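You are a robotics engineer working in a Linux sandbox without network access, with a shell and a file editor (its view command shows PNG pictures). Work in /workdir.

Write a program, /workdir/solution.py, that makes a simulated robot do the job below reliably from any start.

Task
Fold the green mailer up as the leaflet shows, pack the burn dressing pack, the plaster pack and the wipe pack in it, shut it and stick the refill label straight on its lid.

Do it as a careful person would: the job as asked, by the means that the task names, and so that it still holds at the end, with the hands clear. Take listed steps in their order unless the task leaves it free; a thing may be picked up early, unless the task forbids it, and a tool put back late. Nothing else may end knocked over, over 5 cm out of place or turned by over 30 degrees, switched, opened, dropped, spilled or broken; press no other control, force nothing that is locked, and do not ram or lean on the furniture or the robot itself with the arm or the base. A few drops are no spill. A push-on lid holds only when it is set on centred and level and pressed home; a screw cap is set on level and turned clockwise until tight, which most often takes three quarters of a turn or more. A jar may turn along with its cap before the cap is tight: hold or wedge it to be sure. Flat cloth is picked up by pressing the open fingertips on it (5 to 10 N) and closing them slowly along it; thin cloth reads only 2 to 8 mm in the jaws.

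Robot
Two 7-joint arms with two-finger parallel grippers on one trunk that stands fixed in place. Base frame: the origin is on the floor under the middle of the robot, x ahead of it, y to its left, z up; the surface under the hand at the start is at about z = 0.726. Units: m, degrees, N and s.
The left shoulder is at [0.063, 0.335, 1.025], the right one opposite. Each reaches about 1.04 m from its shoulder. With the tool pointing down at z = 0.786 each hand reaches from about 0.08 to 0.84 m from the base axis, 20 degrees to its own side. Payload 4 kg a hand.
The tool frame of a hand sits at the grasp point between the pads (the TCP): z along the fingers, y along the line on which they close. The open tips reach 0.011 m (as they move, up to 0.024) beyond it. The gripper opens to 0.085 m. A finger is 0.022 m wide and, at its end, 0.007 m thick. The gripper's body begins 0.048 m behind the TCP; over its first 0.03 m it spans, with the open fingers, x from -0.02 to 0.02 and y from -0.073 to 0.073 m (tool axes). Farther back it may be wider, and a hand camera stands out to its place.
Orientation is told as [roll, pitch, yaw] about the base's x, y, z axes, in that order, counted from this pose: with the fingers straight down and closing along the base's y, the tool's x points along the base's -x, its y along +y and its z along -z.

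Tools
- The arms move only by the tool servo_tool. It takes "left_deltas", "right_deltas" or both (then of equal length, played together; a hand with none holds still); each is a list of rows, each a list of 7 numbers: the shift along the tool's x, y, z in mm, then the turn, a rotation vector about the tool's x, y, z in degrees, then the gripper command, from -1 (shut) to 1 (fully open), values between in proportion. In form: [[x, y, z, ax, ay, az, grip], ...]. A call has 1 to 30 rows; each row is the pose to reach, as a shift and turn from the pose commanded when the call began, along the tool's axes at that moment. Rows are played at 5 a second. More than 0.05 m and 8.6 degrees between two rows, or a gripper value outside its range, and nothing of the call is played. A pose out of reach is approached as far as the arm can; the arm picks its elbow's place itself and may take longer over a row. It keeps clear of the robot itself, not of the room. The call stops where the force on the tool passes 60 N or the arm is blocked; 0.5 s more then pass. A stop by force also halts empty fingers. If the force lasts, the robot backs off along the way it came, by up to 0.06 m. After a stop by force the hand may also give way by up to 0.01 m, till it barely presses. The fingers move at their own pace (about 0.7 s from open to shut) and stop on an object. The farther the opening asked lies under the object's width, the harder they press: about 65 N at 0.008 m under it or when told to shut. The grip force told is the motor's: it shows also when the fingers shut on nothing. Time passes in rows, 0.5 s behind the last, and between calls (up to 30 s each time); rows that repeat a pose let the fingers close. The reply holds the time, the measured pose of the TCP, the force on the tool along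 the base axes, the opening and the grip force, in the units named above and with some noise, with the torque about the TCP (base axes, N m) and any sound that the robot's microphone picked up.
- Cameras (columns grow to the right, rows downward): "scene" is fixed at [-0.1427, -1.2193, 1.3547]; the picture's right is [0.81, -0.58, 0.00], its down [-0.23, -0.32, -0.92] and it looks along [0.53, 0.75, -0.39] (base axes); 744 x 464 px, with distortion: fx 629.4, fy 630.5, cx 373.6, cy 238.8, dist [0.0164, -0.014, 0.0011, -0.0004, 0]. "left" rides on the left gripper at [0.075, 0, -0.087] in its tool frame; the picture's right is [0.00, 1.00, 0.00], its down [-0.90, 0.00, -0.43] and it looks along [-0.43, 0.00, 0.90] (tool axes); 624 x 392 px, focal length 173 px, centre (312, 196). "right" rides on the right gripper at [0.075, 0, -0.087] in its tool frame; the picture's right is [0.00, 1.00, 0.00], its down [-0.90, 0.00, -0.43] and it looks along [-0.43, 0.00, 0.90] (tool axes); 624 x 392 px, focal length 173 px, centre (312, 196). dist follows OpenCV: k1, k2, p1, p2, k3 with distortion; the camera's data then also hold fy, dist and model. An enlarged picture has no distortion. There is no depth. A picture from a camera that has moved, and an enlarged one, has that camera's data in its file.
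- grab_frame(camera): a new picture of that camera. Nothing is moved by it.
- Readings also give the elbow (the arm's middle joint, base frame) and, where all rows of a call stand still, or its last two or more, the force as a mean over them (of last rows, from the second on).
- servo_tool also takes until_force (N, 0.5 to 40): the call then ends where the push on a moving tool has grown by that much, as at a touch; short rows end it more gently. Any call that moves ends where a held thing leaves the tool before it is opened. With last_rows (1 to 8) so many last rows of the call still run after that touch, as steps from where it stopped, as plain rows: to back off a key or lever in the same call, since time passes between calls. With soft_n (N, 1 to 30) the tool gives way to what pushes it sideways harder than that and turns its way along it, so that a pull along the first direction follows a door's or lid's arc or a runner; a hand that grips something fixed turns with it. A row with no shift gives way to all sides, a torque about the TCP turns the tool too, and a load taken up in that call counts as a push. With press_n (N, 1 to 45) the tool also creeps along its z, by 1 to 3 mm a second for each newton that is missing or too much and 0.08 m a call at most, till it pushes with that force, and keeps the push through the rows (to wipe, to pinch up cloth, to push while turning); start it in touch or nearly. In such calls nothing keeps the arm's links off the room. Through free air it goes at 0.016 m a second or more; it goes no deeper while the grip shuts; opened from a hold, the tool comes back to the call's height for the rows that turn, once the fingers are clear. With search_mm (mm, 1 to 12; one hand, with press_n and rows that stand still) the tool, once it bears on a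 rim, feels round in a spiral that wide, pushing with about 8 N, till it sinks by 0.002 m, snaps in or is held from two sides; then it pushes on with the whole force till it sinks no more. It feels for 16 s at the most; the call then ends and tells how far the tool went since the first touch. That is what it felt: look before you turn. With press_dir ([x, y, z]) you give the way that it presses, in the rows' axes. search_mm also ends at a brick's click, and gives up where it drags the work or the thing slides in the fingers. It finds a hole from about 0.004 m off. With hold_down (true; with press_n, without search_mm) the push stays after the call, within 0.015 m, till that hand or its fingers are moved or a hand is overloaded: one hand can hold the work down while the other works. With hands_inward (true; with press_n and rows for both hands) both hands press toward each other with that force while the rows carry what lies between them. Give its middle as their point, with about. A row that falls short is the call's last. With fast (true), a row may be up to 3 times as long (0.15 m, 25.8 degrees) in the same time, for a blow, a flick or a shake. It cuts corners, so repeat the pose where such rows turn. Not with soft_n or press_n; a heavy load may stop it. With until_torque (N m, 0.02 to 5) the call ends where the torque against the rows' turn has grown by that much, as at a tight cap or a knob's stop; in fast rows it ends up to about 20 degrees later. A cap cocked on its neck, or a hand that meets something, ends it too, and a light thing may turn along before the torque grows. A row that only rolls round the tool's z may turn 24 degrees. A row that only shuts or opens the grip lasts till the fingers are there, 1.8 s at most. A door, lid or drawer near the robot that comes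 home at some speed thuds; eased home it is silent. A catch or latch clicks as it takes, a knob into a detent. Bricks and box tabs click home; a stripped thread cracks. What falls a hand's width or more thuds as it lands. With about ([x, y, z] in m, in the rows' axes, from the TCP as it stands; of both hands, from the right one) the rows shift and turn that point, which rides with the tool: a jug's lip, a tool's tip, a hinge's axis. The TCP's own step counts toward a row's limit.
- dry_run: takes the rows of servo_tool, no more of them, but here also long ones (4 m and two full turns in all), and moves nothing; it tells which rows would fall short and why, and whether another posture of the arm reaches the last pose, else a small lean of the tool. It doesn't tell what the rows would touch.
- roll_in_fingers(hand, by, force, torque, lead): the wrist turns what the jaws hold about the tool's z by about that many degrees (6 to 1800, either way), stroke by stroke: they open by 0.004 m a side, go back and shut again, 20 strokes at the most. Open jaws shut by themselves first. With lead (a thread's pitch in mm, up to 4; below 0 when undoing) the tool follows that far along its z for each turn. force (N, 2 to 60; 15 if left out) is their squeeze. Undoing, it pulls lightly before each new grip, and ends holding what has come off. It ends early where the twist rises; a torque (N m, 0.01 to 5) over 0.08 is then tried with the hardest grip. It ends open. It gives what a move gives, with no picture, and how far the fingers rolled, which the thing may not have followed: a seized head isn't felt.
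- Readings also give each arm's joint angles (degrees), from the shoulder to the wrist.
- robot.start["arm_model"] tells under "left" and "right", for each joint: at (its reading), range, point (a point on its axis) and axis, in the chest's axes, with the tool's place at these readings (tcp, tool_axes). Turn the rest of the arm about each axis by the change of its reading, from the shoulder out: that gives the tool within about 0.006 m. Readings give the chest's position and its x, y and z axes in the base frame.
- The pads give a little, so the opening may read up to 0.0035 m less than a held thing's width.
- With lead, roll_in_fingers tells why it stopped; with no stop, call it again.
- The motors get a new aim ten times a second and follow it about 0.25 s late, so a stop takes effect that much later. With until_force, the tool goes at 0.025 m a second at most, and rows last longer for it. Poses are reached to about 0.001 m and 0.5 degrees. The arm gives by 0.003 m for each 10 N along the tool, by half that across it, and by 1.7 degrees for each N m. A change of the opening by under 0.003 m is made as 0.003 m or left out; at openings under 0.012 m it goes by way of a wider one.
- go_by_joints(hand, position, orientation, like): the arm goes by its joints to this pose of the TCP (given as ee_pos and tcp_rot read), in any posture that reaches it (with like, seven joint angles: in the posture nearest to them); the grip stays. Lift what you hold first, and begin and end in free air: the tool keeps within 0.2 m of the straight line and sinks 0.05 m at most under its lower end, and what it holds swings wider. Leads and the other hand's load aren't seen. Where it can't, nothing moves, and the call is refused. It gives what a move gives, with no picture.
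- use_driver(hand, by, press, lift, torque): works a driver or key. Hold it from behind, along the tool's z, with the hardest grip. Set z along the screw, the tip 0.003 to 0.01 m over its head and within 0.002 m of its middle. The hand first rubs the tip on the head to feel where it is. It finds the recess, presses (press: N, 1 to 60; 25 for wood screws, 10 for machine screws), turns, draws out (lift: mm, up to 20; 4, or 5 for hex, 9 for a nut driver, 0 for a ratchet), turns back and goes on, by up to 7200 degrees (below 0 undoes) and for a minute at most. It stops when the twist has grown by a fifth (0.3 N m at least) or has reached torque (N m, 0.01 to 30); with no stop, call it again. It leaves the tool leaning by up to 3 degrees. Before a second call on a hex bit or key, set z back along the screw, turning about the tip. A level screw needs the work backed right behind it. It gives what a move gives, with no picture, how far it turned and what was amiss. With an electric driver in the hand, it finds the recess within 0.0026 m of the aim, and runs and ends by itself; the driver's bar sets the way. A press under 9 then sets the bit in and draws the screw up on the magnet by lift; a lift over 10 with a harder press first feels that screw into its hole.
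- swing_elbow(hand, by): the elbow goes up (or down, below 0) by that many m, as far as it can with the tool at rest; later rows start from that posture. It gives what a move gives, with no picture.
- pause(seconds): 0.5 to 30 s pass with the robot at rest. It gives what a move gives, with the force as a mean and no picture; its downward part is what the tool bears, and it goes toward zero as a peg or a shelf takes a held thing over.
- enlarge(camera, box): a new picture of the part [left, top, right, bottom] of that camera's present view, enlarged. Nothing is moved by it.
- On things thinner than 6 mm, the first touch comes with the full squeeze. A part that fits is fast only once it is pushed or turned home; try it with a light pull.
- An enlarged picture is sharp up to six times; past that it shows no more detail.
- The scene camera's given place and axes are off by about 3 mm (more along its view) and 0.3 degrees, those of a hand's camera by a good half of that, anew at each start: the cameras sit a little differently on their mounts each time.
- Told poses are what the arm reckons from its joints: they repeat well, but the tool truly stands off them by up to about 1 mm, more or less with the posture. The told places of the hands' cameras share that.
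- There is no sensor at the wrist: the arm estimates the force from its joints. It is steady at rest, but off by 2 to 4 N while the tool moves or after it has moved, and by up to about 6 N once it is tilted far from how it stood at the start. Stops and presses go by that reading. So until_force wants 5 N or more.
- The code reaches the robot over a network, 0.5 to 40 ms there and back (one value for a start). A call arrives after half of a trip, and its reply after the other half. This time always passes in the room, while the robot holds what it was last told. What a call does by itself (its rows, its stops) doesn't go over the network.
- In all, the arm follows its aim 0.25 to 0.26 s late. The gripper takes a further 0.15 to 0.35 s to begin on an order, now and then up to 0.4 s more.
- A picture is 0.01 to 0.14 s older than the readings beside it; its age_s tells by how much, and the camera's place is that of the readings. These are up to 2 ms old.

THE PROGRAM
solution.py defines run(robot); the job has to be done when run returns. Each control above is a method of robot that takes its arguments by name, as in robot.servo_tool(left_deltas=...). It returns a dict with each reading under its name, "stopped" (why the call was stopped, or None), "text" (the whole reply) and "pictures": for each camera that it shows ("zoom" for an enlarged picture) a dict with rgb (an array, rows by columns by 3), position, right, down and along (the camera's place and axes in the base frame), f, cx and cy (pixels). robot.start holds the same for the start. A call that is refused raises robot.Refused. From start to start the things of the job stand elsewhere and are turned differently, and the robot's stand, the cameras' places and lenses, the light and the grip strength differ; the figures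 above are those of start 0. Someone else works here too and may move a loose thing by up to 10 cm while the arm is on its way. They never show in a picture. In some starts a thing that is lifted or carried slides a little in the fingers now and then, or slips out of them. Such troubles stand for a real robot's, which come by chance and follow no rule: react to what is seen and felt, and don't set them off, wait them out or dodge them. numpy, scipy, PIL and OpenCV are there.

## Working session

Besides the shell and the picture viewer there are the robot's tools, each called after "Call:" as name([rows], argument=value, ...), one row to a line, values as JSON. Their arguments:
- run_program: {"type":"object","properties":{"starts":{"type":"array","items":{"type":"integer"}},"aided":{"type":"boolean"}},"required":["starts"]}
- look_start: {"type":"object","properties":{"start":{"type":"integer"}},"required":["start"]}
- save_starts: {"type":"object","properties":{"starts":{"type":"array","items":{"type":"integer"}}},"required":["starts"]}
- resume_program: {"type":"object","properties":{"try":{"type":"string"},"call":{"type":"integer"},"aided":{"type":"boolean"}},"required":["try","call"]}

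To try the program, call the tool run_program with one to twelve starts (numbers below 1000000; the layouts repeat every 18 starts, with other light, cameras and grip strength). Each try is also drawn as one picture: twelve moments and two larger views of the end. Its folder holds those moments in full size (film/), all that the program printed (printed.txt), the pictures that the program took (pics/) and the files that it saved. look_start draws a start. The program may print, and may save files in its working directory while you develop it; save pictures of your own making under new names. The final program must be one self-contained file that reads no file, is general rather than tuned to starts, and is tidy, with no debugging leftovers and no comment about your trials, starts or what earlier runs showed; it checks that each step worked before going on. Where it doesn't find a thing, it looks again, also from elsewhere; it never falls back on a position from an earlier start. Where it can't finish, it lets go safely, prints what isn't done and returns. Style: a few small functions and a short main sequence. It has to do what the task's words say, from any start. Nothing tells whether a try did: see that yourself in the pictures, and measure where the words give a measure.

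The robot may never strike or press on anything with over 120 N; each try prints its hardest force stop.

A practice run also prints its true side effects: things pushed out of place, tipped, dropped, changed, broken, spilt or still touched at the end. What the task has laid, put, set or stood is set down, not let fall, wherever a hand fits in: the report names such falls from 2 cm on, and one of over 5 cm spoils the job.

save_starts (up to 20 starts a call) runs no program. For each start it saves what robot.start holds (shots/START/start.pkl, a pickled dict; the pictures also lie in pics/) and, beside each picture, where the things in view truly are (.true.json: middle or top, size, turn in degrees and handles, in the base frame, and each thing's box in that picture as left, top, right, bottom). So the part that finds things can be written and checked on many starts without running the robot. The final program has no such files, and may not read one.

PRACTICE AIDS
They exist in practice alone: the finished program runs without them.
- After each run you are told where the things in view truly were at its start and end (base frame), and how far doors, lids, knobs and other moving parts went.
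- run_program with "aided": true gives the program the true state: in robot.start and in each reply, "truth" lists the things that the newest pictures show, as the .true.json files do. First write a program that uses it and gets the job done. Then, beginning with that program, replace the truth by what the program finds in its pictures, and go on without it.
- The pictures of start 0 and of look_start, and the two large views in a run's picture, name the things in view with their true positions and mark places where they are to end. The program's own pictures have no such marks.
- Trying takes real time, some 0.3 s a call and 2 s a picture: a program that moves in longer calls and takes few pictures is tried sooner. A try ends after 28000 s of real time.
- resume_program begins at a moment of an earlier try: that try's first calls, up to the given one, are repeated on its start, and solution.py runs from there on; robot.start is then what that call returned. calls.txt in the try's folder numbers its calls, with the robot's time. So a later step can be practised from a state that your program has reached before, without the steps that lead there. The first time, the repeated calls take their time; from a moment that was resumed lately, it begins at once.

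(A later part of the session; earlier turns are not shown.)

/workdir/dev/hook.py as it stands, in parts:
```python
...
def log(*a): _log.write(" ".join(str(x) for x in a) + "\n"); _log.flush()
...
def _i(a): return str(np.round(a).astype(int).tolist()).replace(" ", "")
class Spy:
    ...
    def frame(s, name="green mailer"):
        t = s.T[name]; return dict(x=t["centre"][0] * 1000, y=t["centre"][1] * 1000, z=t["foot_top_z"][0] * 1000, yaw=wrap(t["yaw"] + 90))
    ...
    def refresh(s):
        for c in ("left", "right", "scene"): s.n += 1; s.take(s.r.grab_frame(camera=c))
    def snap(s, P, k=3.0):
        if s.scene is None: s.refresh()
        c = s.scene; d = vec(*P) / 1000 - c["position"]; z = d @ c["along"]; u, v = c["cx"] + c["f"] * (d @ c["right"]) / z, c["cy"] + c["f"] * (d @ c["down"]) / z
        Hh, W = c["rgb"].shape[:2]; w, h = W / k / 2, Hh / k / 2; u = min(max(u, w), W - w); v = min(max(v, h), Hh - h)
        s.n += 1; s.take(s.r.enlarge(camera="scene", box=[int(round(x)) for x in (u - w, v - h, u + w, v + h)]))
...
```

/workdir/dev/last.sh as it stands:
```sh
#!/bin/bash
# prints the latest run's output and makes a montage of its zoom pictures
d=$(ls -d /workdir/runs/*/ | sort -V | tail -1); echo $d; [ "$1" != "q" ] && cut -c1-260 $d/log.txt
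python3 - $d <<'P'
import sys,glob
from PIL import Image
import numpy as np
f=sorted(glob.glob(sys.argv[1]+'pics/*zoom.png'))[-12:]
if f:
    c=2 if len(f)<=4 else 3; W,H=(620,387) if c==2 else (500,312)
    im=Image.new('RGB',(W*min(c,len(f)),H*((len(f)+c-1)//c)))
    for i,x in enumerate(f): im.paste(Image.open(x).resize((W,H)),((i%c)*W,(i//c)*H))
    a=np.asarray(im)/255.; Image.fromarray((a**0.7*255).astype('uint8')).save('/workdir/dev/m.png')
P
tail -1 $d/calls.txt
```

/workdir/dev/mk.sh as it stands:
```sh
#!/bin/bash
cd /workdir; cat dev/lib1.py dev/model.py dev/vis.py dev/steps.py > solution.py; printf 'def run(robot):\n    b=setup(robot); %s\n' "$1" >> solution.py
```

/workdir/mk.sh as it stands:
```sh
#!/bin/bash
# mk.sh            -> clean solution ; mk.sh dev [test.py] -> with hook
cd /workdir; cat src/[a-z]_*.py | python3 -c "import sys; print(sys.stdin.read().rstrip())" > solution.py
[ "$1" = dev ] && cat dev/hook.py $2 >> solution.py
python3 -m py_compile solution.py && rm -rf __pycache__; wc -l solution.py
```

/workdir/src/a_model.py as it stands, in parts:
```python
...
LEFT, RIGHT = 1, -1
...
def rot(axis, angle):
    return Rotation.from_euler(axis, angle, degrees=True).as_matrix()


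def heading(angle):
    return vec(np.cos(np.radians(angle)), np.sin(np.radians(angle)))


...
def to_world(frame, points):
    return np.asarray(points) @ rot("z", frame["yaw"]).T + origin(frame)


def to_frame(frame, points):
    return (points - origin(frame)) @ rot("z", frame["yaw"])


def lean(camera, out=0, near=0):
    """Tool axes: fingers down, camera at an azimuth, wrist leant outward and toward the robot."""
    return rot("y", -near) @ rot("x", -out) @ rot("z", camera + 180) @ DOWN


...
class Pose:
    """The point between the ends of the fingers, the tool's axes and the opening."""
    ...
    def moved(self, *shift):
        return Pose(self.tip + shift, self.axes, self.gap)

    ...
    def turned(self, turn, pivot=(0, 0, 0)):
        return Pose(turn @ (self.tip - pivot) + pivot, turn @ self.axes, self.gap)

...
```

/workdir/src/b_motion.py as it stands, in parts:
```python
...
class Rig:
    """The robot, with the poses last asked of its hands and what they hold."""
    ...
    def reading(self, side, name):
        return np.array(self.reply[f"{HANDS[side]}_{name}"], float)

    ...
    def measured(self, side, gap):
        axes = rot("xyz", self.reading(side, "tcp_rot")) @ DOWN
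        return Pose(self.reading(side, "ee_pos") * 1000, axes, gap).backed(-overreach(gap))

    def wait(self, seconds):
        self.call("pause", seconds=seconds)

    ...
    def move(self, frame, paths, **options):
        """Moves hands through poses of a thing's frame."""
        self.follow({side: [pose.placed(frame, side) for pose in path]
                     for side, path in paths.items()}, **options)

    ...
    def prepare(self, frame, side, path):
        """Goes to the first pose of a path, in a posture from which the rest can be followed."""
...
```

View /workdir/dev/m.png

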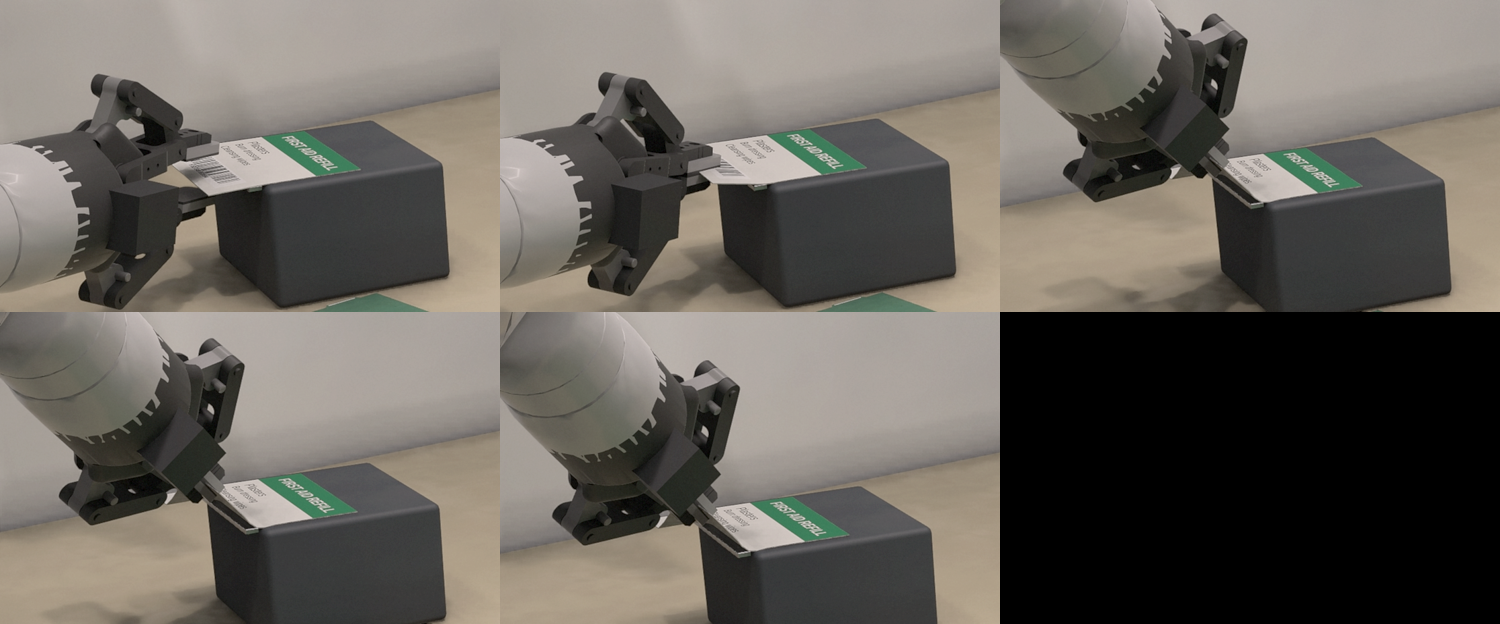

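```bash
cd /workdir && cat > dev/x1.py <<'E'
def test(robot):
    rig = Rig(robot); spy.refresh(); box = spy.frame(); lab = spy.frame("refill label"); lab["z"] = box["z"] + 75
    def K(u, z, g, tilt=10, az=30): return Pose((u, 0, z), rot("y", tilt) @ rot("z", -az) @ lean(-90, 0, 90), g)
    W = dict(x=0, y=0, z=box["z"], yaw=0)
    rig.prepare(W, LEFT, [Pose((560, 420, 400), lean(0, 0, 15))])
    come = [K(-110, 110, 24), K(-75, 0, 24), K(-34, 2, 24)]
    rig.prepare(lab, RIGHT, come + [K(-34, 50, 0), K(-22, 20, 0, 100)])
    rig.move(lab, {RIGHT: come}, step=10)
    def go(*ks, step=4, snap=False):
        try: rig.move(lab, {RIGHT: list(ks) + [ks[-1]] * 6}, step=step)
        except Trouble: pass
        if snap: spy.snap(to_world(lab, ks[-1].tip + (30, 0, 0)), 5)
        spy.refresh(); log("    ", _i(ks[-1].tip), _i(to_frame(lab, rig.measured(RIGHT, 0).tip)), spy.T["refill label"]["foot_top_z"])
    go(K(-34, 3, 0)); go(K(-39, 3, 0)); go(K(-44, 3, 0)); go(K(-54, 3, 0)); go(K(-64, 3, 0), snap=True); go(K(-34, 3, 0))
    P=lambda L,a:K(-34+L*(1-heading(a)[0]),1+L*heading(a)[1],0,a)
    go(*[P(12, a) for a in range(20, 91, 10)], snap=True)
    for L in (17, 22, 32, 45, 70, 100): go(P(L, 90), snap=L > 40)
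E
./mk.sh dev dev/x1.py
```

```text
694 solution.py
```

Call:
run_program(starts=[0], aided=true)

```text
start 0: the program ran to its end; ended at 58 s after 64 calls; force stops 0; side effects: none; picture: runs/039_start0/film.png
truly, at the start (base frame, m): green mailer middle [0.608, -0.09, 0.727], turned -118.0 degrees; burn dressing pack middle [0.599, -0.557, 0.737], turned 122.0 degrees; green mailer inside top [0.611, -0.092, 0.728], turned -118.0 degrees; plaster pack middle [0.67, -0.513, 0.737], turned 120.0 degrees; wipe pack middle [0.527, -0.602, 0.737], turned 124.0 degrees; refill label middle [0.563, 0.205, 0.8], turned -102.0 degrees; green mailer front wall middle [0.523, -0.045, 0.727], turned to 0.0 degrees (shut 90.0, open 0.0); green mailer right front ear middle [0.467, -0.154, 0.727], turned to -0.0 degrees (shut 90.0, open 0.0); green mailer left front ear middle [0.581, 0.063, 0.727], turned to -0.0 degrees (shut 90.0, open 0.0); green mailer right inner wall middle [0.511, -0.274, 0.727], turned to 0.0 degrees (shut 90.0, open 0.0); refill tray middle [0.599, -0.557, 0.732], turned 122.0 degrees; green mailer right wall top middle [0.528, -0.241, 0.727], turned to 0.0 degrees (shut 90.0, open 0.0); green mailer right outer wall middle [0.546, -0.208, 0.727], turned to 0.0 degrees (shut 90.0, open 0.0); label feeder middle [0.599, 0.197, 0.763], turned -102.0 degrees; green mailer left outer wall middle [0.67, 0.028, 0.727], turned to 0.0 degrees (shut 90.0, open 0.0); green mailer right back ear middle [0.634, -0.242, 0.727], turned to 0.0 degrees (shut 90.0, open 0.0)
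truly, at the end (base frame, m): green mailer middle [0.608, -0.09, 0.727], turned -118.0 degrees; burn dressing pack middle [0.599, -0.557, 0.737], turned 122.0 degrees; green mailer inside top [0.611, -0.092, 0.728], turned -118.0 degrees; plaster pack middle [0.67, -0.513, 0.737], turned 120.0 degrees; wipe pack middle [0.527, -0.602, 0.737], turned 124.0 degrees; refill label middle [0.569, 0.203, 0.8], turned -100.0 degrees; label feeder middle [0.606, 0.197, 0.763], turned -100.0 degrees; green mailer left inner wall middle [0.705, 0.094, 0.727], turned to 0.0 degrees (shut 90.0, open 0.0); green mailer left front ear middle [0.581, 0.063, 0.727], turned to -0.0 degrees (shut 90.0, open 0.0); green mailer left wall top middle [0.687, 0.061, 0.727], turned to 0.0 degrees (shut 90.0, open 0.0); green mailer left outer wall middle [0.67, 0.028, 0.727], turned to 0.0 degrees (shut 90.0, open 0.0); green mailer left back ear middle [0.749, -0.026, 0.727], turned to 0.0 degrees (shut 90.0, open 0.0); green mailer front wall middle [0.523, -0.045, 0.727], turned to 0.0 degrees (shut 90.0, open 0.0); green mailer back wall middle [0.693, -0.135, 0.727], turned to -0.0 degrees (shut 90.0, open 0.0); green mailer left lid wing middle [0.829, -0.079, 0.727], turned to 0.0 degrees (shut 90.0, open 0.0); green mailer right front ear middle [0.467, -0.154, 0.727], turned to -0.0 degrees (shut 90.0, open 0.0)
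truly, parts that move: green mailer front wall turns from 90 (shut) to 0 (open) degrees: 0 at the start, 0 to 0 on the way, 0 at the end; green mailer right front ear turns from 90 (shut) to 0 (open) degrees: -0 at the start, -0 to -0 on the way, -0 at the end; green mailer left front ear turns from 90 (shut) to 0 (open) degrees: -0 at the start, -0 to -0 on the way, -0 at the end; green mailer right inner wall turns from 90 (shut) to 0 (open) degrees: 0 at the start, 0 to 0 on the way, 0 at the end; green mailer right wall top turns from 90 (shut) to 0 (open) degrees: 0 at the start, 0 to 0 on the way, 0 at the end; green mailer right outer wall turns from 90 (shut) to 0 (open) degrees: 0 at the start, 0 to 0 on the way, 0 at the end; green mailer left outer wall turns from 90 (shut) to 0 (open) degrees: 0 at the start, 0 to 0 on the way, 0 at the end; green mailer right back ear turns from 90 (shut) to 0 (open) degrees: 0 at the start, 0 to 0 on the way, 0 at the end
```

```bash
cd /workdir && dev/last.sh
```

```text
/workdir/runs/039_start0/
4 test/prepare:320 t6 L[-281,428,400]F[3,-1,-1]g85.3/0 q[1,16,19,74,-10,76,18] box[608,-90,-28,0] 
5 test/prepare:320 t15 R[-284,209,185]F[2,1,0]g85.3/0 q[58,64,-33,101,128,93,-62] box[608,-90,-28,0] 
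6 run/test:685 t19 R[-211,229,77]F[4,0,-1]g24.0/0 box[608,-90,-28,0] 
7 test/go:687 t21 R[-210,230,78]F[4,1,-1]g0.5/58 box[608,-90,-28,0]  label[563,205,803,-102,0]
     [-34,0,3] [-34,0,3] [0.8, 0.807]
11 test/go:687 t23 R[-210,230,78]F[12,1,-1]g0.5/57 box[608,-90,-28,0] 
     [-39,0,3] [-34,0,3] [0.8, 0.807]
15 test/go:687 t25 R[-211,229,78]F[18,2,-1]g0.5/57 box[608,-90,-28,0]  label[562,205,803,-102,0] feeder[598,197,763,-102,0]
     [-44,0,3] [-34,-1,3] [0.8, 0.807]
19 test/go:687 t28 R[-222,225,78]F[11,-2,0]g0.5/57 box[608,-90,-28,0]  label[550,206,803,-102,0] feeder[586,198,763,-102,0]
     [-54,0,3] [-46,-2,3] [0.8, 0.807]
23 test/go:687 t30 R[-232,222,78]F[12,-4,1]g0.5/57 box[608,-90,-28,0]  label[540,208,803,-102,0] feeder[576,200,763,-102,0]
     [-64,0,3] [-56,-2,3] [0.8, 0.807]
28 test/go:687 t34 R[-222,230,78]F[-11,1,4]g0.5/57 box[608,-90,-28,0]  label[553,210,803,-102,0] feeder[589,202,763,-102,0]
     [-34,0,3] [-45,3,3] [0.8, 0.807]
32 test/go:687 t39 R[-205,233,89]F[-6,2,2]g0.5/57 box[608,-90,-28,0]  label[556,210,816,-102,0]
     [-22,0,13] [-28,2,14] [0.8, 0.832]
37 test/go:687 t41 R[-205,234,91]F[-10,1,-1]g0.5/57 box[608,-90,-28,0]  label[556,209,816,-102,0]
     [-17,0,18] [-27,2,16] [0.8, 0.832]
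41 test/go:687 t43 R[-198,235,95]F[-7,2,-1]g0.5/57 box[608,-90,-28,0]  label[562,207,816,-101,0] feeder[595,200,763,-101,0]
     [-12,0,23] [-20,1,20] [0.8, 0.832]
45 test/go:687 t46 R[-190,237,103]F[-10,1,-4]g0.8/57 box[608,-90,-28,0]  label[567,205,818,-101,1] feeder[602,198,764,-101,1]
     [-2,0,33] [-12,1,28] [0.802, 0.835]
49 test/go:687 t49 R[-168,242,121]F[-1,2,-1]g0.0/52 box[608,-90,-28,0]  label[569,203,800,-100,0] feeder[606,197,763,-100,0] >> stopped in row 11 (right hand): the held thing left the tool; the commanded pose is now the measured one
50 test/go:687 t50 R[-168,243,121]F[-1,2,-1]g0.0/52 box[608,-90,-28,0] 
     [11,0,46] [11,0,46] [0.799, 0.801]
55 test/go:687 t54 R[-143,249,146]F[-2,0,0]g0.0/52 box[608,-90,-28,0] 
     [36,0,71] [36,0,71] [0.799, 0.801]
60 test/go:687 t58 R[-115,258,176]F[-1,1,-1]g0.0/52 box[608,-90,-28,0] 
     [66,0,101] [66,0,101] [0.799, 0.801]
64 58.0 s grab_frame
```

```bash
cd /workdir && cat > dev/x1.py <<'E'
def test(robot):
    rig = Rig(robot); spy.refresh(); box = spy.frame(); lab = spy.frame("refill label"); lab["z"] = box["z"] + 75
    def K(u, z, g, tilt=5, az=0): return Pose((u, 0, z), rot("y", tilt) @ rot("z", -az) @ lean(-90, 0, 90), g)
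    hold = Pose((75, 0, 0), lean(0, 10, -10))
    rig.prepare(lab, LEFT, [hold.moved(0, 0, 200), hold]); rig.move(lab, {LEFT: [hold.moved(0, 0, 20)]})
    come = [K(-80, 110, 24), K(-75, 0, 24), K(-25, 1, 24)]
    rig.prepare(lab, RIGHT, come + [K(-34, 50, 0), K(-22, 20, 0, 60)])
    rig.move(lab, {RIGHT: come}, step=10)
    def go(*ks, step=4, snap=False):
        try: rig.move(lab, {RIGHT: list(ks) + [ks[-1]] * 6}, step=step)
        except Trouble: pass
        if snap: spy.snap(to_world(lab, ks[-1].tip + (30, 0, 0)), 6)
        spy.refresh(); log("    ", _i(ks[-1].tip), _i(to_frame(lab, rig.measured(RIGHT, 0).tip)), spy.T["refill label"]["foot_top_z"])
    go(K(-25, 1, 0), snap=True); go(K(-25, 6, 0)); go(K(-25, 12, 0)); go(K(-25, 1, 0))
    rig.move(lab, {LEFT: [hold.moved(0, 0, -12)]}, step=4)
    go(K(-25, 20, 0)); go(K(-25, 30, 0), snap=True); go(K(-25, 1, 0))
    go(K(-35, 1, 0)); go(K(-45, 1, 0)); go(K(-55, 1, 0), snap=True)
E
./mk.sh dev dev/x1.py
```

```text
694 solution.py
```

Call:
run_program(starts=[0], aided=true)

```text
start 0: the program ran to its end; ended at 49 s after 51 calls; force stops 0; side effects: refill label feed is still touched; refill label is still touched; picture: runs/040_start0/film.png
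truly, at the start (base frame, m): green mailer middle [0.608, -0.09, 0.727], turned -118.0 degrees; burn dressing pack middle [0.599, -0.557, 0.737], turned 122.0 degrees; green mailer inside top [0.611, -0.092, 0.728], turned -118.0 degrees; plaster pack middle [0.67, -0.513, 0.737], turned 120.0 degrees; wipe pack middle [0.527, -0.602, 0.737], turned 124.0 degrees; refill label middle [0.563, 0.205, 0.8], turned -102.0 degrees; green mailer front wall middle [0.523, -0.045, 0.727], turned to 0.0 degrees (shut 90.0, open 0.0); green mailer right front ear middle [0.467, -0.154, 0.727], turned to -0.0 degrees (shut 90.0, open 0.0); green mailer left front ear middle [0.581, 0.063, 0.727], turned to -0.0 degrees (shut 90.0, open 0.0); green mailer right inner wall middle [0.511, -0.274, 0.727], turned to 0.0 degrees (shut 90.0, open 0.0); refill tray middle [0.599, -0.557, 0.732], turned 122.0 degrees; green mailer right wall top middle [0.528, -0.241, 0.727], turned to 0.0 degrees (shut 90.0, open 0.0); green mailer right outer wall middle [0.546, -0.208, 0.727], turned to 0.0 degrees (shut 90.0, open 0.0); label feeder middle [0.599, 0.197, 0.763], turned -102.0 degrees; green mailer left outer wall middle [0.67, 0.028, 0.727], turned to 0.0 degrees (shut 90.0, open 0.0); green mailer right back ear middle [0.634, -0.242, 0.727], turned to 0.0 degrees (shut 90.0, open 0.0)
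truly, at the end (base frame, m): green mailer middle [0.608, -0.09, 0.727], turned -118.0 degrees; burn dressing pack middle [0.599, -0.557, 0.737], turned 122.0 degrees; green mailer inside top [0.611, -0.092, 0.728], turned -118.0 degrees; plaster pack middle [0.67, -0.513, 0.737], turned 120.0 degrees; wipe pack middle [0.527, -0.602, 0.737], turned 124.0 degrees; refill label middle [0.545, 0.205, 0.802], turned -101.0 degrees; label feeder middle [0.581, 0.198, 0.763], turned -101.0 degrees; green mailer left inner wall middle [0.705, 0.094, 0.727], turned to 0.0 degrees (shut 90.0, open 0.0); green mailer left wall top middle [0.687, 0.061, 0.727], turned to 0.0 degrees (shut 90.0, open 0.0); green mailer left front ear middle [0.581, 0.063, 0.727], turned to -0.0 degrees (shut 90.0, open 0.0); green mailer left outer wall middle [0.67, 0.028, 0.727], turned to 0.0 degrees (shut 90.0, open 0.0); green mailer left back ear middle [0.749, -0.026, 0.727], turned to 0.0 degrees (shut 90.0, open 0.0); green mailer front wall middle [0.523, -0.045, 0.727], turned to 0.0 degrees (shut 90.0, open 0.0); green mailer left lid wing middle [0.829, -0.079, 0.727], turned to 0.0 degrees (shut 90.0, open 0.0); green mailer back wall middle [0.693, -0.135, 0.727], turned to -0.0 degrees (shut 90.0, open 0.0); green mailer right front ear middle [0.467, -0.154, 0.727], turned to -0.0 degrees (shut 90.0, open 0.0)
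truly, parts that move: green mailer front wall turns from 90 (shut) to 0 (open) degrees: 0 at the start, 0 to 0 on the way, 0 at the end; green mailer right front ear turns from 90 (shut) to 0 (open) degrees: -0 at the start, -0 to -0 on the way, -0 at the end; green mailer left front ear turns from 90 (shut) to 0 (open) degrees: -0 at the start, -0 to -0 on the way, -0 at the end; green mailer right inner wall turns from 90 (shut) to 0 (open) degrees: 0 at the start, 0 to 0 on the way, 0 at the end; green mailer right wall top turns from 90 (shut) to 0 (open) degrees: 0 at the start, 0 to 0 on the way, 0 at the end; green mailer right outer wall turns from 90 (shut) to 0 (open) degrees: 0 at the start, 0 to 0 on the way, 0 at the end; green mailer left outer wall turns from 90 (shut) to 0 (open) degrees: 0 at the start, 0 to 0 on the way, 0 at the end; green mailer right back ear turns from 90 (shut) to 0 (open) degrees: 0 at the start, 0 to 0 on the way, 0 at the end
```

```bash
cd /workdir && dev/last.sh
```

```text
/workdir/runs/040_start0/
4 test/prepare:320 t7 L[-106,260,275]F[1,0,2]g85.3/0 q[6,54,-10,30,-2,106,-2] box[608,-90,-28,0] 
5 run/test:682 t9 L[-106,260,96]F[0,-2,2]g0.0/52 box[608,-90,-28,0] 
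6 test/prepare:320 t16 R[-256,218,185]F[1,0,0]g85.3/0 q[67,76,-31,60,111,105,-41] box[608,-90,-28,0] 
7 run/test:685 t21 R[-202,232,76]F[1,1,1]g23.5/0 box[608,-90,-28,0] 
8 test/go:687 t24 R[-202,232,76]F[2,1,2]g0.5/57 box[608,-90,-28,0]  label[563,205,802,-102,0]
     [-25,0,1] [-25,-1,1] [0.8, 0.804]
13 test/go:687 t26 R[-202,232,76]F[3,2,-9]g0.5/57 box[608,-90,-28,0]  label[562,205,802,-102,0]
     [-25,0,6] [-25,-1,1] [0.8, 0.805]
17 test/go:687 t28 R[-200,232,79]F[6,0,-12]g0.5/58 box[608,-90,-28,0]  label[564,204,805,-102,1] feeder[599,196,764,-102,1]
     [-25,0,12] [-23,-1,4] [0.802, 0.807]
21 test/go:687 t31 R[-203,232,76]F[0,-5,-6]g0.5/58 box[608,-90,-28,0]  label[562,205,802,-102,0] feeder[598,197,763,-102,0]
     [-25,0,1] [-26,0,1] [0.8, 0.804]
25 run/test:692 t33 L[-105,260,77]F[-8,1,24]g0.0/52 box[608,-90,-28,0] 
26 test/go:687 t36 R[-200,231,80]F[9,2,-15]g0.5/57 box[608,-90,-28,0]  label[564,204,806,-102,2] feeder[599,196,765,-102,2]
     [-25,0,20] [-23,-2,5] [0.802, 0.809]
30 test/go:687 t38 R[-200,230,81]F[10,4,-16]g0.5/57 box[608,-90,-28,0]  label[564,202,806,-101,3] feeder[598,195,766,-101,3]
     [-25,0,30] [-23,-3,6] [0.803, 0.81]
35 test/go:687 t42 R[-203,230,77]F[-3,-6,-4]g0.5/57 box[608,-90,-28,0]  label[560,204,802,-102,0] feeder[596,196,763,-102,0]
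     [-25,0,1] [-27,-2,2] [0.8, 0.804]
39 test/go:687 t44 R[-204,230,76]F[13,-1,-7]g0.5/57 box[608,-90,-28,0] 
     [-35,0,1] [-27,-2,1] [0.8, 0.804]
43 test/go:687 t46 R[-205,229,76]F[23,-1,-10]g0.5/57 box[608,-90,-28,0]  label[558,203,802,-101,0] feeder[595,196,763,-101,0]
     [-45,0,1] [-29,-3,1] [0.8, 0.804]
47 test/go:687 t49 R[-219,225,76]F[16,-5,-5]g0.5/57 box[608,-90,-28,0]  label[545,205,802,-101,0] feeder[581,198,763,-101,0]
     [-55,0,1] [-43,-3,1] [0.8, 0.804]
51 49.2 s grab_frame
```

View /workdir/dev/m.png

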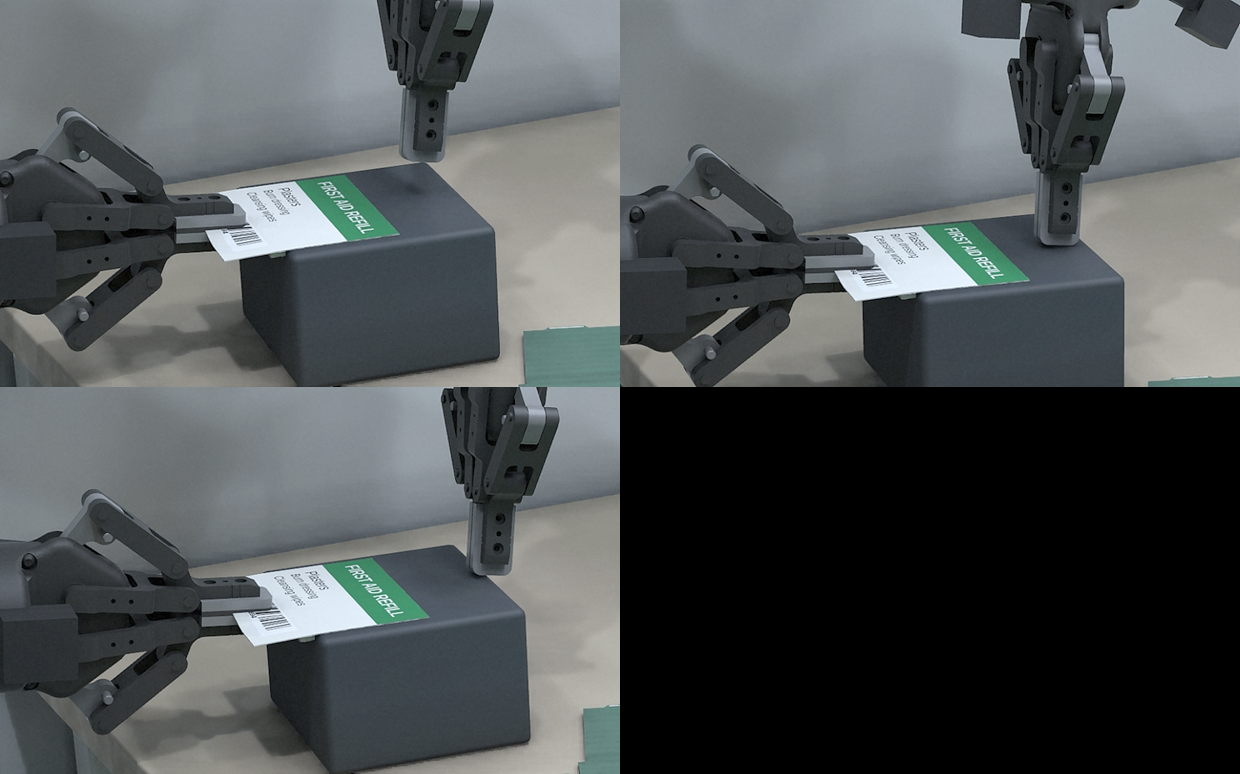

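```bash
cd /workdir && cat > dev/x1.py <<'E'
def test(robot):
    rig = Rig(robot); spy.refresh(); box = spy.frame(); lab = spy.frame("refill label"); lab["z"] = box["z"] + 75
    def K(u, z, g, tilt=5, az=30): return Pose((u, 0, z), rot("y", tilt) @ rot("z", -az) @ lean(-90, 0, 90), g)
    P=lambda L,a,g=0:K(-15.3-L*heading(a)[0],0.5+L*heading(a)[1],g,a)
    rig.prepare(dict(x=0, y=0, z=box["z"], yaw=0), LEFT, [Pose((560, 420, 400), lean(0, 0, 15))])
    come = [K(-80, 110, 24), K(-75, 0, 24), P(17, 5, 24)]
    rig.prepare(lab, RIGHT, come + [K(-34, 50, 0), K(-22, 20, 0, 110)])
    rig.move(lab, {RIGHT: come}, step=10)
    def go(*ks, step=4, snap=False):
        try: rig.move(lab, {RIGHT: list(ks) + [ks[-1]] * 6}, step=step)
        except Trouble: pass
        if snap: spy.snap(to_world(lab, ks[-1].tip + (30, 0, 0)), 6)
        spy.refresh(); log("    ", _i(ks[-1].tip), _i(to_frame(lab, rig.measured(RIGHT, 0).tip)), spy.T["refill label"]["foot_top_z"])
    go(P(17, 5))
    for a in (35, 65, 90, 115):
        go(*[P(17, b) for b in range(a - 25, a + 1, 5)]); go(P(23, a)); go(P(32, a), snap=True); go(P(17, a))
E
./mk.sh dev dev/x1.py
```

```text
693 solution.py
```

Call:
run_program(starts=[0], aided=true)

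```text
start 0: the program ran to its end; ended at 66 s after 79 calls; force stops 0; side effects: none; picture: runs/041_start0/film.png
truly, at the start (base frame, m): green mailer middle [0.608, -0.09, 0.727], turned -118.0 degrees; burn dressing pack middle [0.599, -0.557, 0.737], turned 122.0 degrees; green mailer inside top [0.611, -0.092, 0.728], turned -118.0 degrees; plaster pack middle [0.67, -0.513, 0.737], turned 120.0 degrees; wipe pack middle [0.527, -0.602, 0.737], turned 124.0 degrees; refill label middle [0.563, 0.205, 0.8], turned -102.0 degrees; green mailer front wall middle [0.523, -0.045, 0.727], turned to 0.0 degrees (shut 90.0, open 0.0); green mailer right front ear middle [0.467, -0.154, 0.727], turned to -0.0 degrees (shut 90.0, open 0.0); green mailer left front ear middle [0.581, 0.063, 0.727], turned to -0.0 degrees (shut 90.0, open 0.0); green mailer right inner wall middle [0.511, -0.274, 0.727], turned to 0.0 degrees (shut 90.0, open 0.0); refill tray middle [0.599, -0.557, 0.732], turned 122.0 degrees; green mailer right wall top middle [0.528, -0.241, 0.727], turned to 0.0 degrees (shut 90.0, open 0.0); green mailer right outer wall middle [0.546, -0.208, 0.727], turned to 0.0 degrees (shut 90.0, open 0.0); label feeder middle [0.599, 0.197, 0.763], turned -102.0 degrees; green mailer left outer wall middle [0.67, 0.028, 0.727], turned to 0.0 degrees (shut 90.0, open 0.0); green mailer right back ear middle [0.634, -0.242, 0.727], turned to 0.0 degrees (shut 90.0, open 0.0)
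truly, at the end (base frame, m): green mailer middle [0.608, -0.09, 0.727], turned -118.0 degrees; burn dressing pack middle [0.599, -0.557, 0.737], turned 122.0 degrees; green mailer inside top [0.611, -0.092, 0.728], turned -118.0 degrees; plaster pack middle [0.67, -0.513, 0.737], turned 120.0 degrees; wipe pack middle [0.527, -0.602, 0.737], turned 124.0 degrees; refill label middle [0.558, 0.205, 0.8], turned -101.0 degrees; label feeder middle [0.594, 0.198, 0.763], turned -101.0 degrees; green mailer left front ear middle [0.581, 0.063, 0.727], turned to -0.0 degrees (shut 90.0, open 0.0); green mailer left inner wall middle [0.705, 0.094, 0.727], turned to 0.0 degrees (shut 90.0, open 0.0); green mailer left wall top middle [0.687, 0.061, 0.727], turned to 0.0 degrees (shut 90.0, open 0.0); green mailer left outer wall middle [0.67, 0.028, 0.727], turned to 0.0 degrees (shut 90.0, open 0.0); green mailer front wall middle [0.523, -0.045, 0.727], turned to 0.0 degrees (shut 90.0, open 0.0); green mailer left back ear middle [0.749, -0.026, 0.727], turned to 0.0 degrees (shut 90.0, open 0.0); green mailer back wall middle [0.693, -0.135, 0.727], turned to -0.0 degrees (shut 90.0, open 0.0); green mailer right front ear middle [0.467, -0.154, 0.727], turned to -0.0 degrees (shut 90.0, open 0.0); green mailer left lid wing middle [0.829, -0.079, 0.727], turned to 0.0 degrees (shut 90.0, open 0.0)
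truly, parts that move: green mailer front wall turns from 90 (shut) to 0 (open) degrees: 0 at the start, 0 to 0 on the way, 0 at the end; green mailer right front ear turns from 90 (shut) to 0 (open) degrees: -0 at the start, -0 to -0 on the way, -0 at the end; green mailer left front ear turns from 90 (shut) to 0 (open) degrees: -0 at the start, -0 to -0 on the way, -0 at the end; green mailer right inner wall turns from 90 (shut) to 0 (open) degrees: 0 at the start, 0 to 0 on the way, 0 at the end; green mailer right wall top turns from 90 (shut) to 0 (open) degrees: 0 at the start, 0 to 0 on the way, 0 at the end; green mailer right outer wall turns from 90 (shut) to 0 (open) degrees: 0 at the start, 0 to 0 on the way, 0 at the end; green mailer left outer wall turns from 90 (shut) to 0 (open) degrees: 0 at the start, 0 to 0 on the way, 0 at the end; green mailer right back ear turns from 90 (shut) to 0 (open) degrees: 0 at the start, 0 to 0 on the way, 0 at the end
```

```bash
cd /workdir && dev/last.sh | sed 's/box\[[^]]*\]//'
```

```text
/workdir/runs/041_start0/
4 test/prepare:320 t6 L[-281,428,400]F[3,-1,-1]g85.3/0 q[1,16,19,74,-10,77,18]  
5 test/prepare:320 t15 R[-255,217,185]F[2,1,-1]g85.3/0 q[58,65,-26,100,131,93,-64]  
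6 run/test:685 t19 R[-209,230,77]F[4,0,-2]g24.0/0  
7 test/go:687 t22 R[-209,230,77]F[3,1,-2]g0.5/57   label[563,205,802,-102,0]
     [-32,0,2] [-32,0,2] [0.8, 0.804]
11 test/go:687 t25 R[-207,231,84]F[1,3,-3]g0.5/57   label[565,204,809,-102,0]
     [-29,0,10] [-30,0,9] [0.8, 0.819]
15 test/go:687 t27 R[-207,231,84]F[8,6,-9]g0.5/57  
     [-34,0,14] [-30,0,9] [0.8, 0.819]
19 test/go:687 t29 R[-216,226,86]F[4,-1,-12]g0.5/57   label[555,205,811,-103,1] feeder[588,197,764,-103,1]
     [-42,0,19] [-40,-2,11] [0.801, 0.821]
24 test/go:687 t32 R[-213,230,85]F[-8,-1,-3]g0.5/57   label[559,207,809,-102,0] feeder[592,199,763,-102,0]
     [-29,0,10] [-36,1,10] [0.799, 0.819]
28 test/go:687 t35 R[-207,233,90]F[-7,0,-4]g0.5/57   label[560,206,814,-102,0] feeder[593,199,763,-102,0]
     [-22,0,16] [-29,2,15] [0.8, 0.829]
32 test/go:687 t37 R[-208,232,94]F[-5,-1,-6]g0.5/57   label[557,206,814,-102,0]
     [-25,0,21] [-31,1,19] [0.799, 0.829]
36 test/go:687 t40 R[-209,231,102]F[-5,0,-8]g0.8/57   label[558,206,816,-102,0] feeder[594,198,763,-102,0]
     [-29,0,30] [-32,1,27] [0.8, 0.83]
41 test/go:687 t43 R[-210,235,96]F[-10,1,1]g0.5/57   label[557,206,814,-102,0] feeder[593,199,763,-102,0]
     [-22,0,16] [-31,4,21] [0.799, 0.83]
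45 test/go:687 t46 R[-200,236,97]F[-9,3,1]g0.5/57   label[557,205,816,-101,0] feeder[594,198,763,-101,0]
     [-15,0,18] [-22,3,22] [0.799, 0.832]
49 test/go:687 t48 R[-199,235,100]F[-9,2,-1]g0.5/57   label[558,205,816,-101,0]
     [-15,0,24] [-21,2,25] [0.799, 0.832]
53 test/go:687 t50 R[-195,235,107]F[-4,3,-6]g0.8/57  
     [-15,0,32] [-17,1,32] [0.8, 0.832]
58 test/go:687 t53 R[-183,239,105]F[5,0,10]g0.0/54   label[558,205,813,-101,0]
     [-15,0,18] [-5,1,30] [0.8, 0.827]
62 test/go:687 t56 R[-175,241,102]F[-1,1,2]g0.0/53   label[558,205,812,-101,0] >> stopped in row 8 (right hand): the held thing left the tool; the commanded pose is now the measured one
63 test/go:687 t58 R[-187,236,90]F[-1,0,0]g0.0/52   label[558,205,800,-101,0]
     [-8,0,16] [-10,0,15] [0.8, 0.801]
67 test/go:687 t60 R[-185,237,95]F[-1,-1,0]g0.0/52  
     [-6,0,21] [-7,0,20] [0.8, 0.801]
71 test/go:687 t63 R[-182,238,103]F[0,0,0]g0.0/52  
     [-2,0,30] [-4,0,28] [0.8, 0.801]
76 test/go:687 t65 R[-187,236,90]F[-1,0,1]g0.0/52  
     [-8,0,16] [-10,-1,15] [0.8, 0.801]
79 65.5 s grab_frame
```

```bash
cd /workdir && cat > dev/x1.py <<'E'
def test(robot):
    rig = Rig(robot); spy.refresh(); box = spy.frame(); lab = spy.frame("refill label"); lab["z"] = box["z"] + 75
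    def K(u, z, g, tilt=5, az=0): return Pose((u, 0, z), rot("y", tilt) @ rot("z", -az) @ lean(-90, 0, 90), g)
    P=lambda L,a,g=0:K(-15.3-L*heading(a)[0],0.5+L*heading(a)[1],g,a)
    come = [K(-60, 110, 24), K(-60, 3, 24), P(11, 5, 24)]
    S = LEFT
    rig.prepare(lab, S, come + [K(-34, 50, 0), K(-22, 20, 0, 60)])
    rig.move(lab, {S: come}, step=10)
    def go(*ks, step=4, snap=False, **kw):
        try: rig.move(lab, {S: list(ks) + [ks[-1]] * 6}, step=step, **kw)
        except Trouble: pass
        if snap: spy.snap(to_world(lab, ks[-1].tip + (30, 0, 0)), 5)
        spy.refresh(); log("    ", _i(ks[-1].tip), _i(to_frame(lab, rig.measured(S, 0).tip)), spy.T["refill label"]["foot_top_z"])
    p = P(11, 5); go(p)
    go(p.moved(0, 0, 3)); rig.wait(20); go(p.moved(0, 0, 8)); rig.wait(20); go(p.moved(0, 0, 16), snap=True); go(p.moved(8, 0, 40), snap=True); go(p)
    go(p.moved(0, 10, 0)); go(p.turned(rot("z", 10), p.tip)); go(p); go(p.moved(0, 0, -8)); go(p); go(p.moved(0, 0, 40), step=45, snap=True); go(p)
E
./mk.sh dev dev/x1.py
```

```text
693 solution.py
```

Call:
run_program(starts=[12], aided=true)

```text
start 12: the program ran to its end; ended at 88 s after 62 calls; force stops 0; side effects: refill label is still touched; refill label feed is still touched; picture: runs/042_start12/film.png
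truly, at the start (base frame, m): green mailer middle [0.617, 0.078, 0.726], turned -88.0 degrees; burn dressing pack middle [0.692, -0.373, 0.737], turned 144.0 degrees; green mailer inside top [0.621, 0.078, 0.728], turned -88.0 degrees; plaster pack middle [0.741, -0.306, 0.737], turned 142.0 degrees; wipe pack middle [0.642, -0.442, 0.737], turned 146.0 degrees; refill label middle [0.638, 0.397, 0.8], turned -102.0 degrees; green mailer right inner wall middle [0.624, -0.13, 0.726], turned to 0.0 degrees (shut 90.0, open 0.0); green mailer right front ear middle [0.527, -0.047, 0.726], turned to -0.0 degrees (shut 90.0, open 0.0); green mailer right wall top middle [0.623, -0.092, 0.726], turned to 0.0 degrees (shut 90.0, open 0.0); green mailer left front ear middle [0.519, 0.198, 0.726], turned to -0.0 degrees (shut 90.0, open 0.0); green mailer front wall middle [0.522, 0.075, 0.726], turned to 0.0 degrees (shut 90.0, open 0.0); green mailer right outer wall middle [0.621, -0.055, 0.726], turned to 0.0 degrees (shut 90.0, open 0.0); refill tray middle [0.692, -0.373, 0.732], turned 144.0 degrees; green mailer left outer wall middle [0.613, 0.211, 0.726], turned to 0.0 degrees (shut 90.0, open 0.0); green mailer left wall top middle [0.612, 0.249, 0.726], turned to 0.0 degrees (shut 90.0, open 0.0); green mailer left inner wall middle [0.611, 0.286, 0.726], turned to 0.0 degrees (shut 90.0, open 0.0)
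truly, at the end (base frame, m): green mailer middle [0.617, 0.078, 0.726], turned -88.0 degrees; burn dressing pack middle [0.692, -0.373, 0.737], turned 144.0 degrees; green mailer inside top [0.621, 0.078, 0.728], turned -88.0 degrees; plaster pack middle [0.741, -0.306, 0.737], turned 142.0 degrees; wipe pack middle [0.642, -0.442, 0.737], turned 146.0 degrees; refill label middle [0.638, 0.397, 0.808], turned -103.0 degrees; label feeder middle [0.653, 0.392, 0.762], turned -103.0 degrees; green mailer left inner wall middle [0.611, 0.286, 0.726], turned to 0.0 degrees (shut 90.0, open 0.0); green mailer left wall top middle [0.612, 0.249, 0.726], turned to 0.0 degrees (shut 90.0, open 0.0); green mailer left outer wall middle [0.613, 0.211, 0.726], turned to 0.0 degrees (shut 90.0, open 0.0); green mailer left front ear middle [0.519, 0.198, 0.726], turned to -0.0 degrees (shut 90.0, open 0.0); green mailer left back ear middle [0.708, 0.204, 0.726], turned to 0.0 degrees (shut 90.0, open 0.0); green mailer left lid wing middle [0.805, 0.197, 0.726], turned to 0.0 degrees (shut 90.0, open 0.0); green mailer right inner wall middle [0.624, -0.13, 0.726], turned to 0.0 degrees (shut 90.0, open 0.0); green mailer right front ear middle [0.527, -0.047, 0.726], turned to -0.0 degrees (shut 90.0, open 0.0); green mailer right wall top middle [0.623, -0.092, 0.726], turned to 0.0 degrees (shut 90.0, open 0.0)
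truly, parts that move: green mailer right inner wall turns from 90 (shut) to 0 (open) degrees: 0 at the start, 0 to 0 on the way, 0 at the end; green mailer right front ear turns from 90 (shut) to 0 (open) degrees: -0 at the start, -0 to -0 on the way, -0 at the end; green mailer right wall top turns from 90 (shut) to 0 (open) degrees: 0 at the start, 0 to 0 on the way, 0 at the end; green mailer left front ear turns from 90 (shut) to 0 (open) degrees: -0 at the start, -0 to -0 on the way, -0 at the end; green mailer front wall turns from 90 (shut) to 0 (open) degrees: 0 at the start, 0 to 0 on the way, 0 at the end; green mailer right outer wall turns from 90 (shut) to 0 (open) degrees: 0 at the start, 0 to 0 on the way, 0 at the end; green mailer left outer wall turns from 90 (shut) to 0 (open) degrees: 0 at the start, 0 to 0 on the way, 0 at the end; green mailer left wall top turns from 90 (shut) to 0 (open) degrees: 0 at the start, 0 to 0 on the way, 0 at the end
```

```bash
cd /workdir && dev/last.sh | sed 's/box\[[^]]*\]//'
```

```text
/workdir/runs/042_start12/
4 test/prepare:320 t10 L[-26,332,185]F[-1,-1,-1]g85.1/0 q[-42,61,-8,140,48,-94,110]  
5 run/test:685 t13 L[7,324,77]F[-3,-1,0]g23.9/0  
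6 test/go:687 t16 L[7,325,76]F[-3,-1,-1]g0.5/63   label[638,397,801,-102,0]
     [-26,0,1] [-26,0,1] [0.799, 0.804]
10 test/go:687 t18 L[7,324,77]F[-2,-2,-10]g0.5/62   label[638,397,802,-102,0] feeder[674,389,763,-102,0]
     [-26,0,4] [-26,0,2] [0.8, 0.804]
14 run/test:692 t38   label[637,397,802,-102,0] feeder[673,389,763,-102,0]
15 test/go:687 t40 L[8,324,80]F[2,0,-16]g0.5/63   label[639,397,805,-102,2] feeder[674,389,764,-102,2]
     [-26,0,9] [-24,0,5] [0.802, 0.808]
19 run/test:692 t61   feeder[673,390,765,-102,2]
20 test/go:687 t63 L[8,324,88]F[2,0,-15]g0.5/63   label[639,397,811,-102,6] feeder[670,390,769,-102,6]
     [-26,0,17] [-25,0,13] [0.805, 0.816]
25 test/go:687 t66 L[13,322,101]F[2,3,-18]g0.7/63   label[643,395,820,-102,14] feeder[670,389,775,-102,14]
     [-18,0,41] [-20,-1,26] [0.81, 0.831]
30 test/go:687 t70 L[6,324,77]F[-6,1,-7]g0.5/63   label[637,397,803,-103,1] feeder[673,389,763,-103,1]
     [-26,0,1] [-27,0,2] [0.801, 0.805]
34 test/go:687 t73 L[9,330,76]F[-4,-3,-10]g0.5/63   label[640,403,801,-104,0] feeder[676,394,762,-104,0]
     [-26,10,1] [-25,6,1] [0.799, 0.804]
38 test/go:687 t75 L[8,324,76]F[1,0,-6]g0.5/63   label[640,402,801,-94,0] feeder[677,399,762,-94,0]
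     [-26,0,1] [-25,0,1] [0.799, 0.803]
42 test/go:687 t77 L[7,326,76]F[-1,2,-4]g0.5/63   label[639,399,801,-102,0] feeder[675,391,762,-102,0]
     [-26,0,1] [-26,2,1] [0.799, 0.804]
46 test/go:687 t80 L[7,326,76]F[-6,2,7]g0.5/63  
     [-26,0,-7] [-26,2,1] [0.799, 0.803]
50 test/go:687 t82 L[7,326,76]F[0,3,-4]g0.5/63  
     [-26,0,1] [-26,2,1] [0.799, 0.804]
54 test/go:687 t84 L[7,324,116]F[0,0,-1]g0.5/63   label[636,398,832,-103,26] feeder[653,392,762,-103,0]
     [-26,0,41] [-26,-1,41] [0.812, 0.853]
59 test/go:687 t88 L[7,324,87]F[-7,0,18]g0.5/63   label[638,397,808,-103,10]
     [-26,0,1] [-26,0,12] [0.8, 0.816]
62 87.8 s grab_frame
```

```bash
cd /workdir && cat > dev/x1.py <<'E'
def test(robot):
    rig = Rig(robot); spy.refresh(); box = spy.frame(); lab = spy.frame("refill label"); lab["z"] = box["z"] + 75
    def K(u, z, g, tilt=5, az=60): return Pose((u, -30, z), rot("y", tilt) @ rot("z", -az) @ lean(-90, 0, 90), g)
    P=lambda a,g=0:K(-22-13*heading(a)[0],0.5+13*heading(a)[1],g,a).moved(0,60,0)
    come = [K(-80, 110, 24), P(3, 24).moved(-40, 0, 0), P(3, 24)]
    S = RIGHT
    rig.prepare(dict(x=0, y=0, z=box["z"], yaw=0), LEFT, [Pose((560, 420, 400), lean(0, 0, 15))])
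    rig.prepare(lab, S, come + [K(-34, 50, 0), P(-20)])
    rig.move(lab, {S: come}, step=10)
    def go(*ks, step=4, snap=False, **kw):
        try: rig.move(lab, {S: list(ks) + [ks[-1]] * 4}, step=step, **kw)
        except Trouble: pass
        if snap: spy.snap(to_world(lab, ks[-1].tip + (30, 0, 0)), 5)
        spy.refresh(); m=rig.measured(S, 0); log("    ", _i(ks[-1].tip), _i(to_frame(lab, m.tip)), _i(Rotation.from_matrix(m.axes@rig.aim[S].axes.T).as_rotvec(degrees=True)), rig.reading(S,"ft_torque"), spy.T["refill label"]["foot_top_z"])
    p = P(3); go(p)
    go(p.moved(-45, 0, 0)); go(p.moved(8, 0, 0)); go(p.moved(0, 0, 6))
    for a in (-4, -8, -12, -16):
        go(p, P(a), turn=2, snap=True); go(p, p.moved(0, 0, 6))
    go(p, P(-16), P(-16).moved(0, 0, 12)); go(p, p.moved(0, 0, 6))
E
./mk.sh dev dev/x1.py
```

```text
696 solution.py
```

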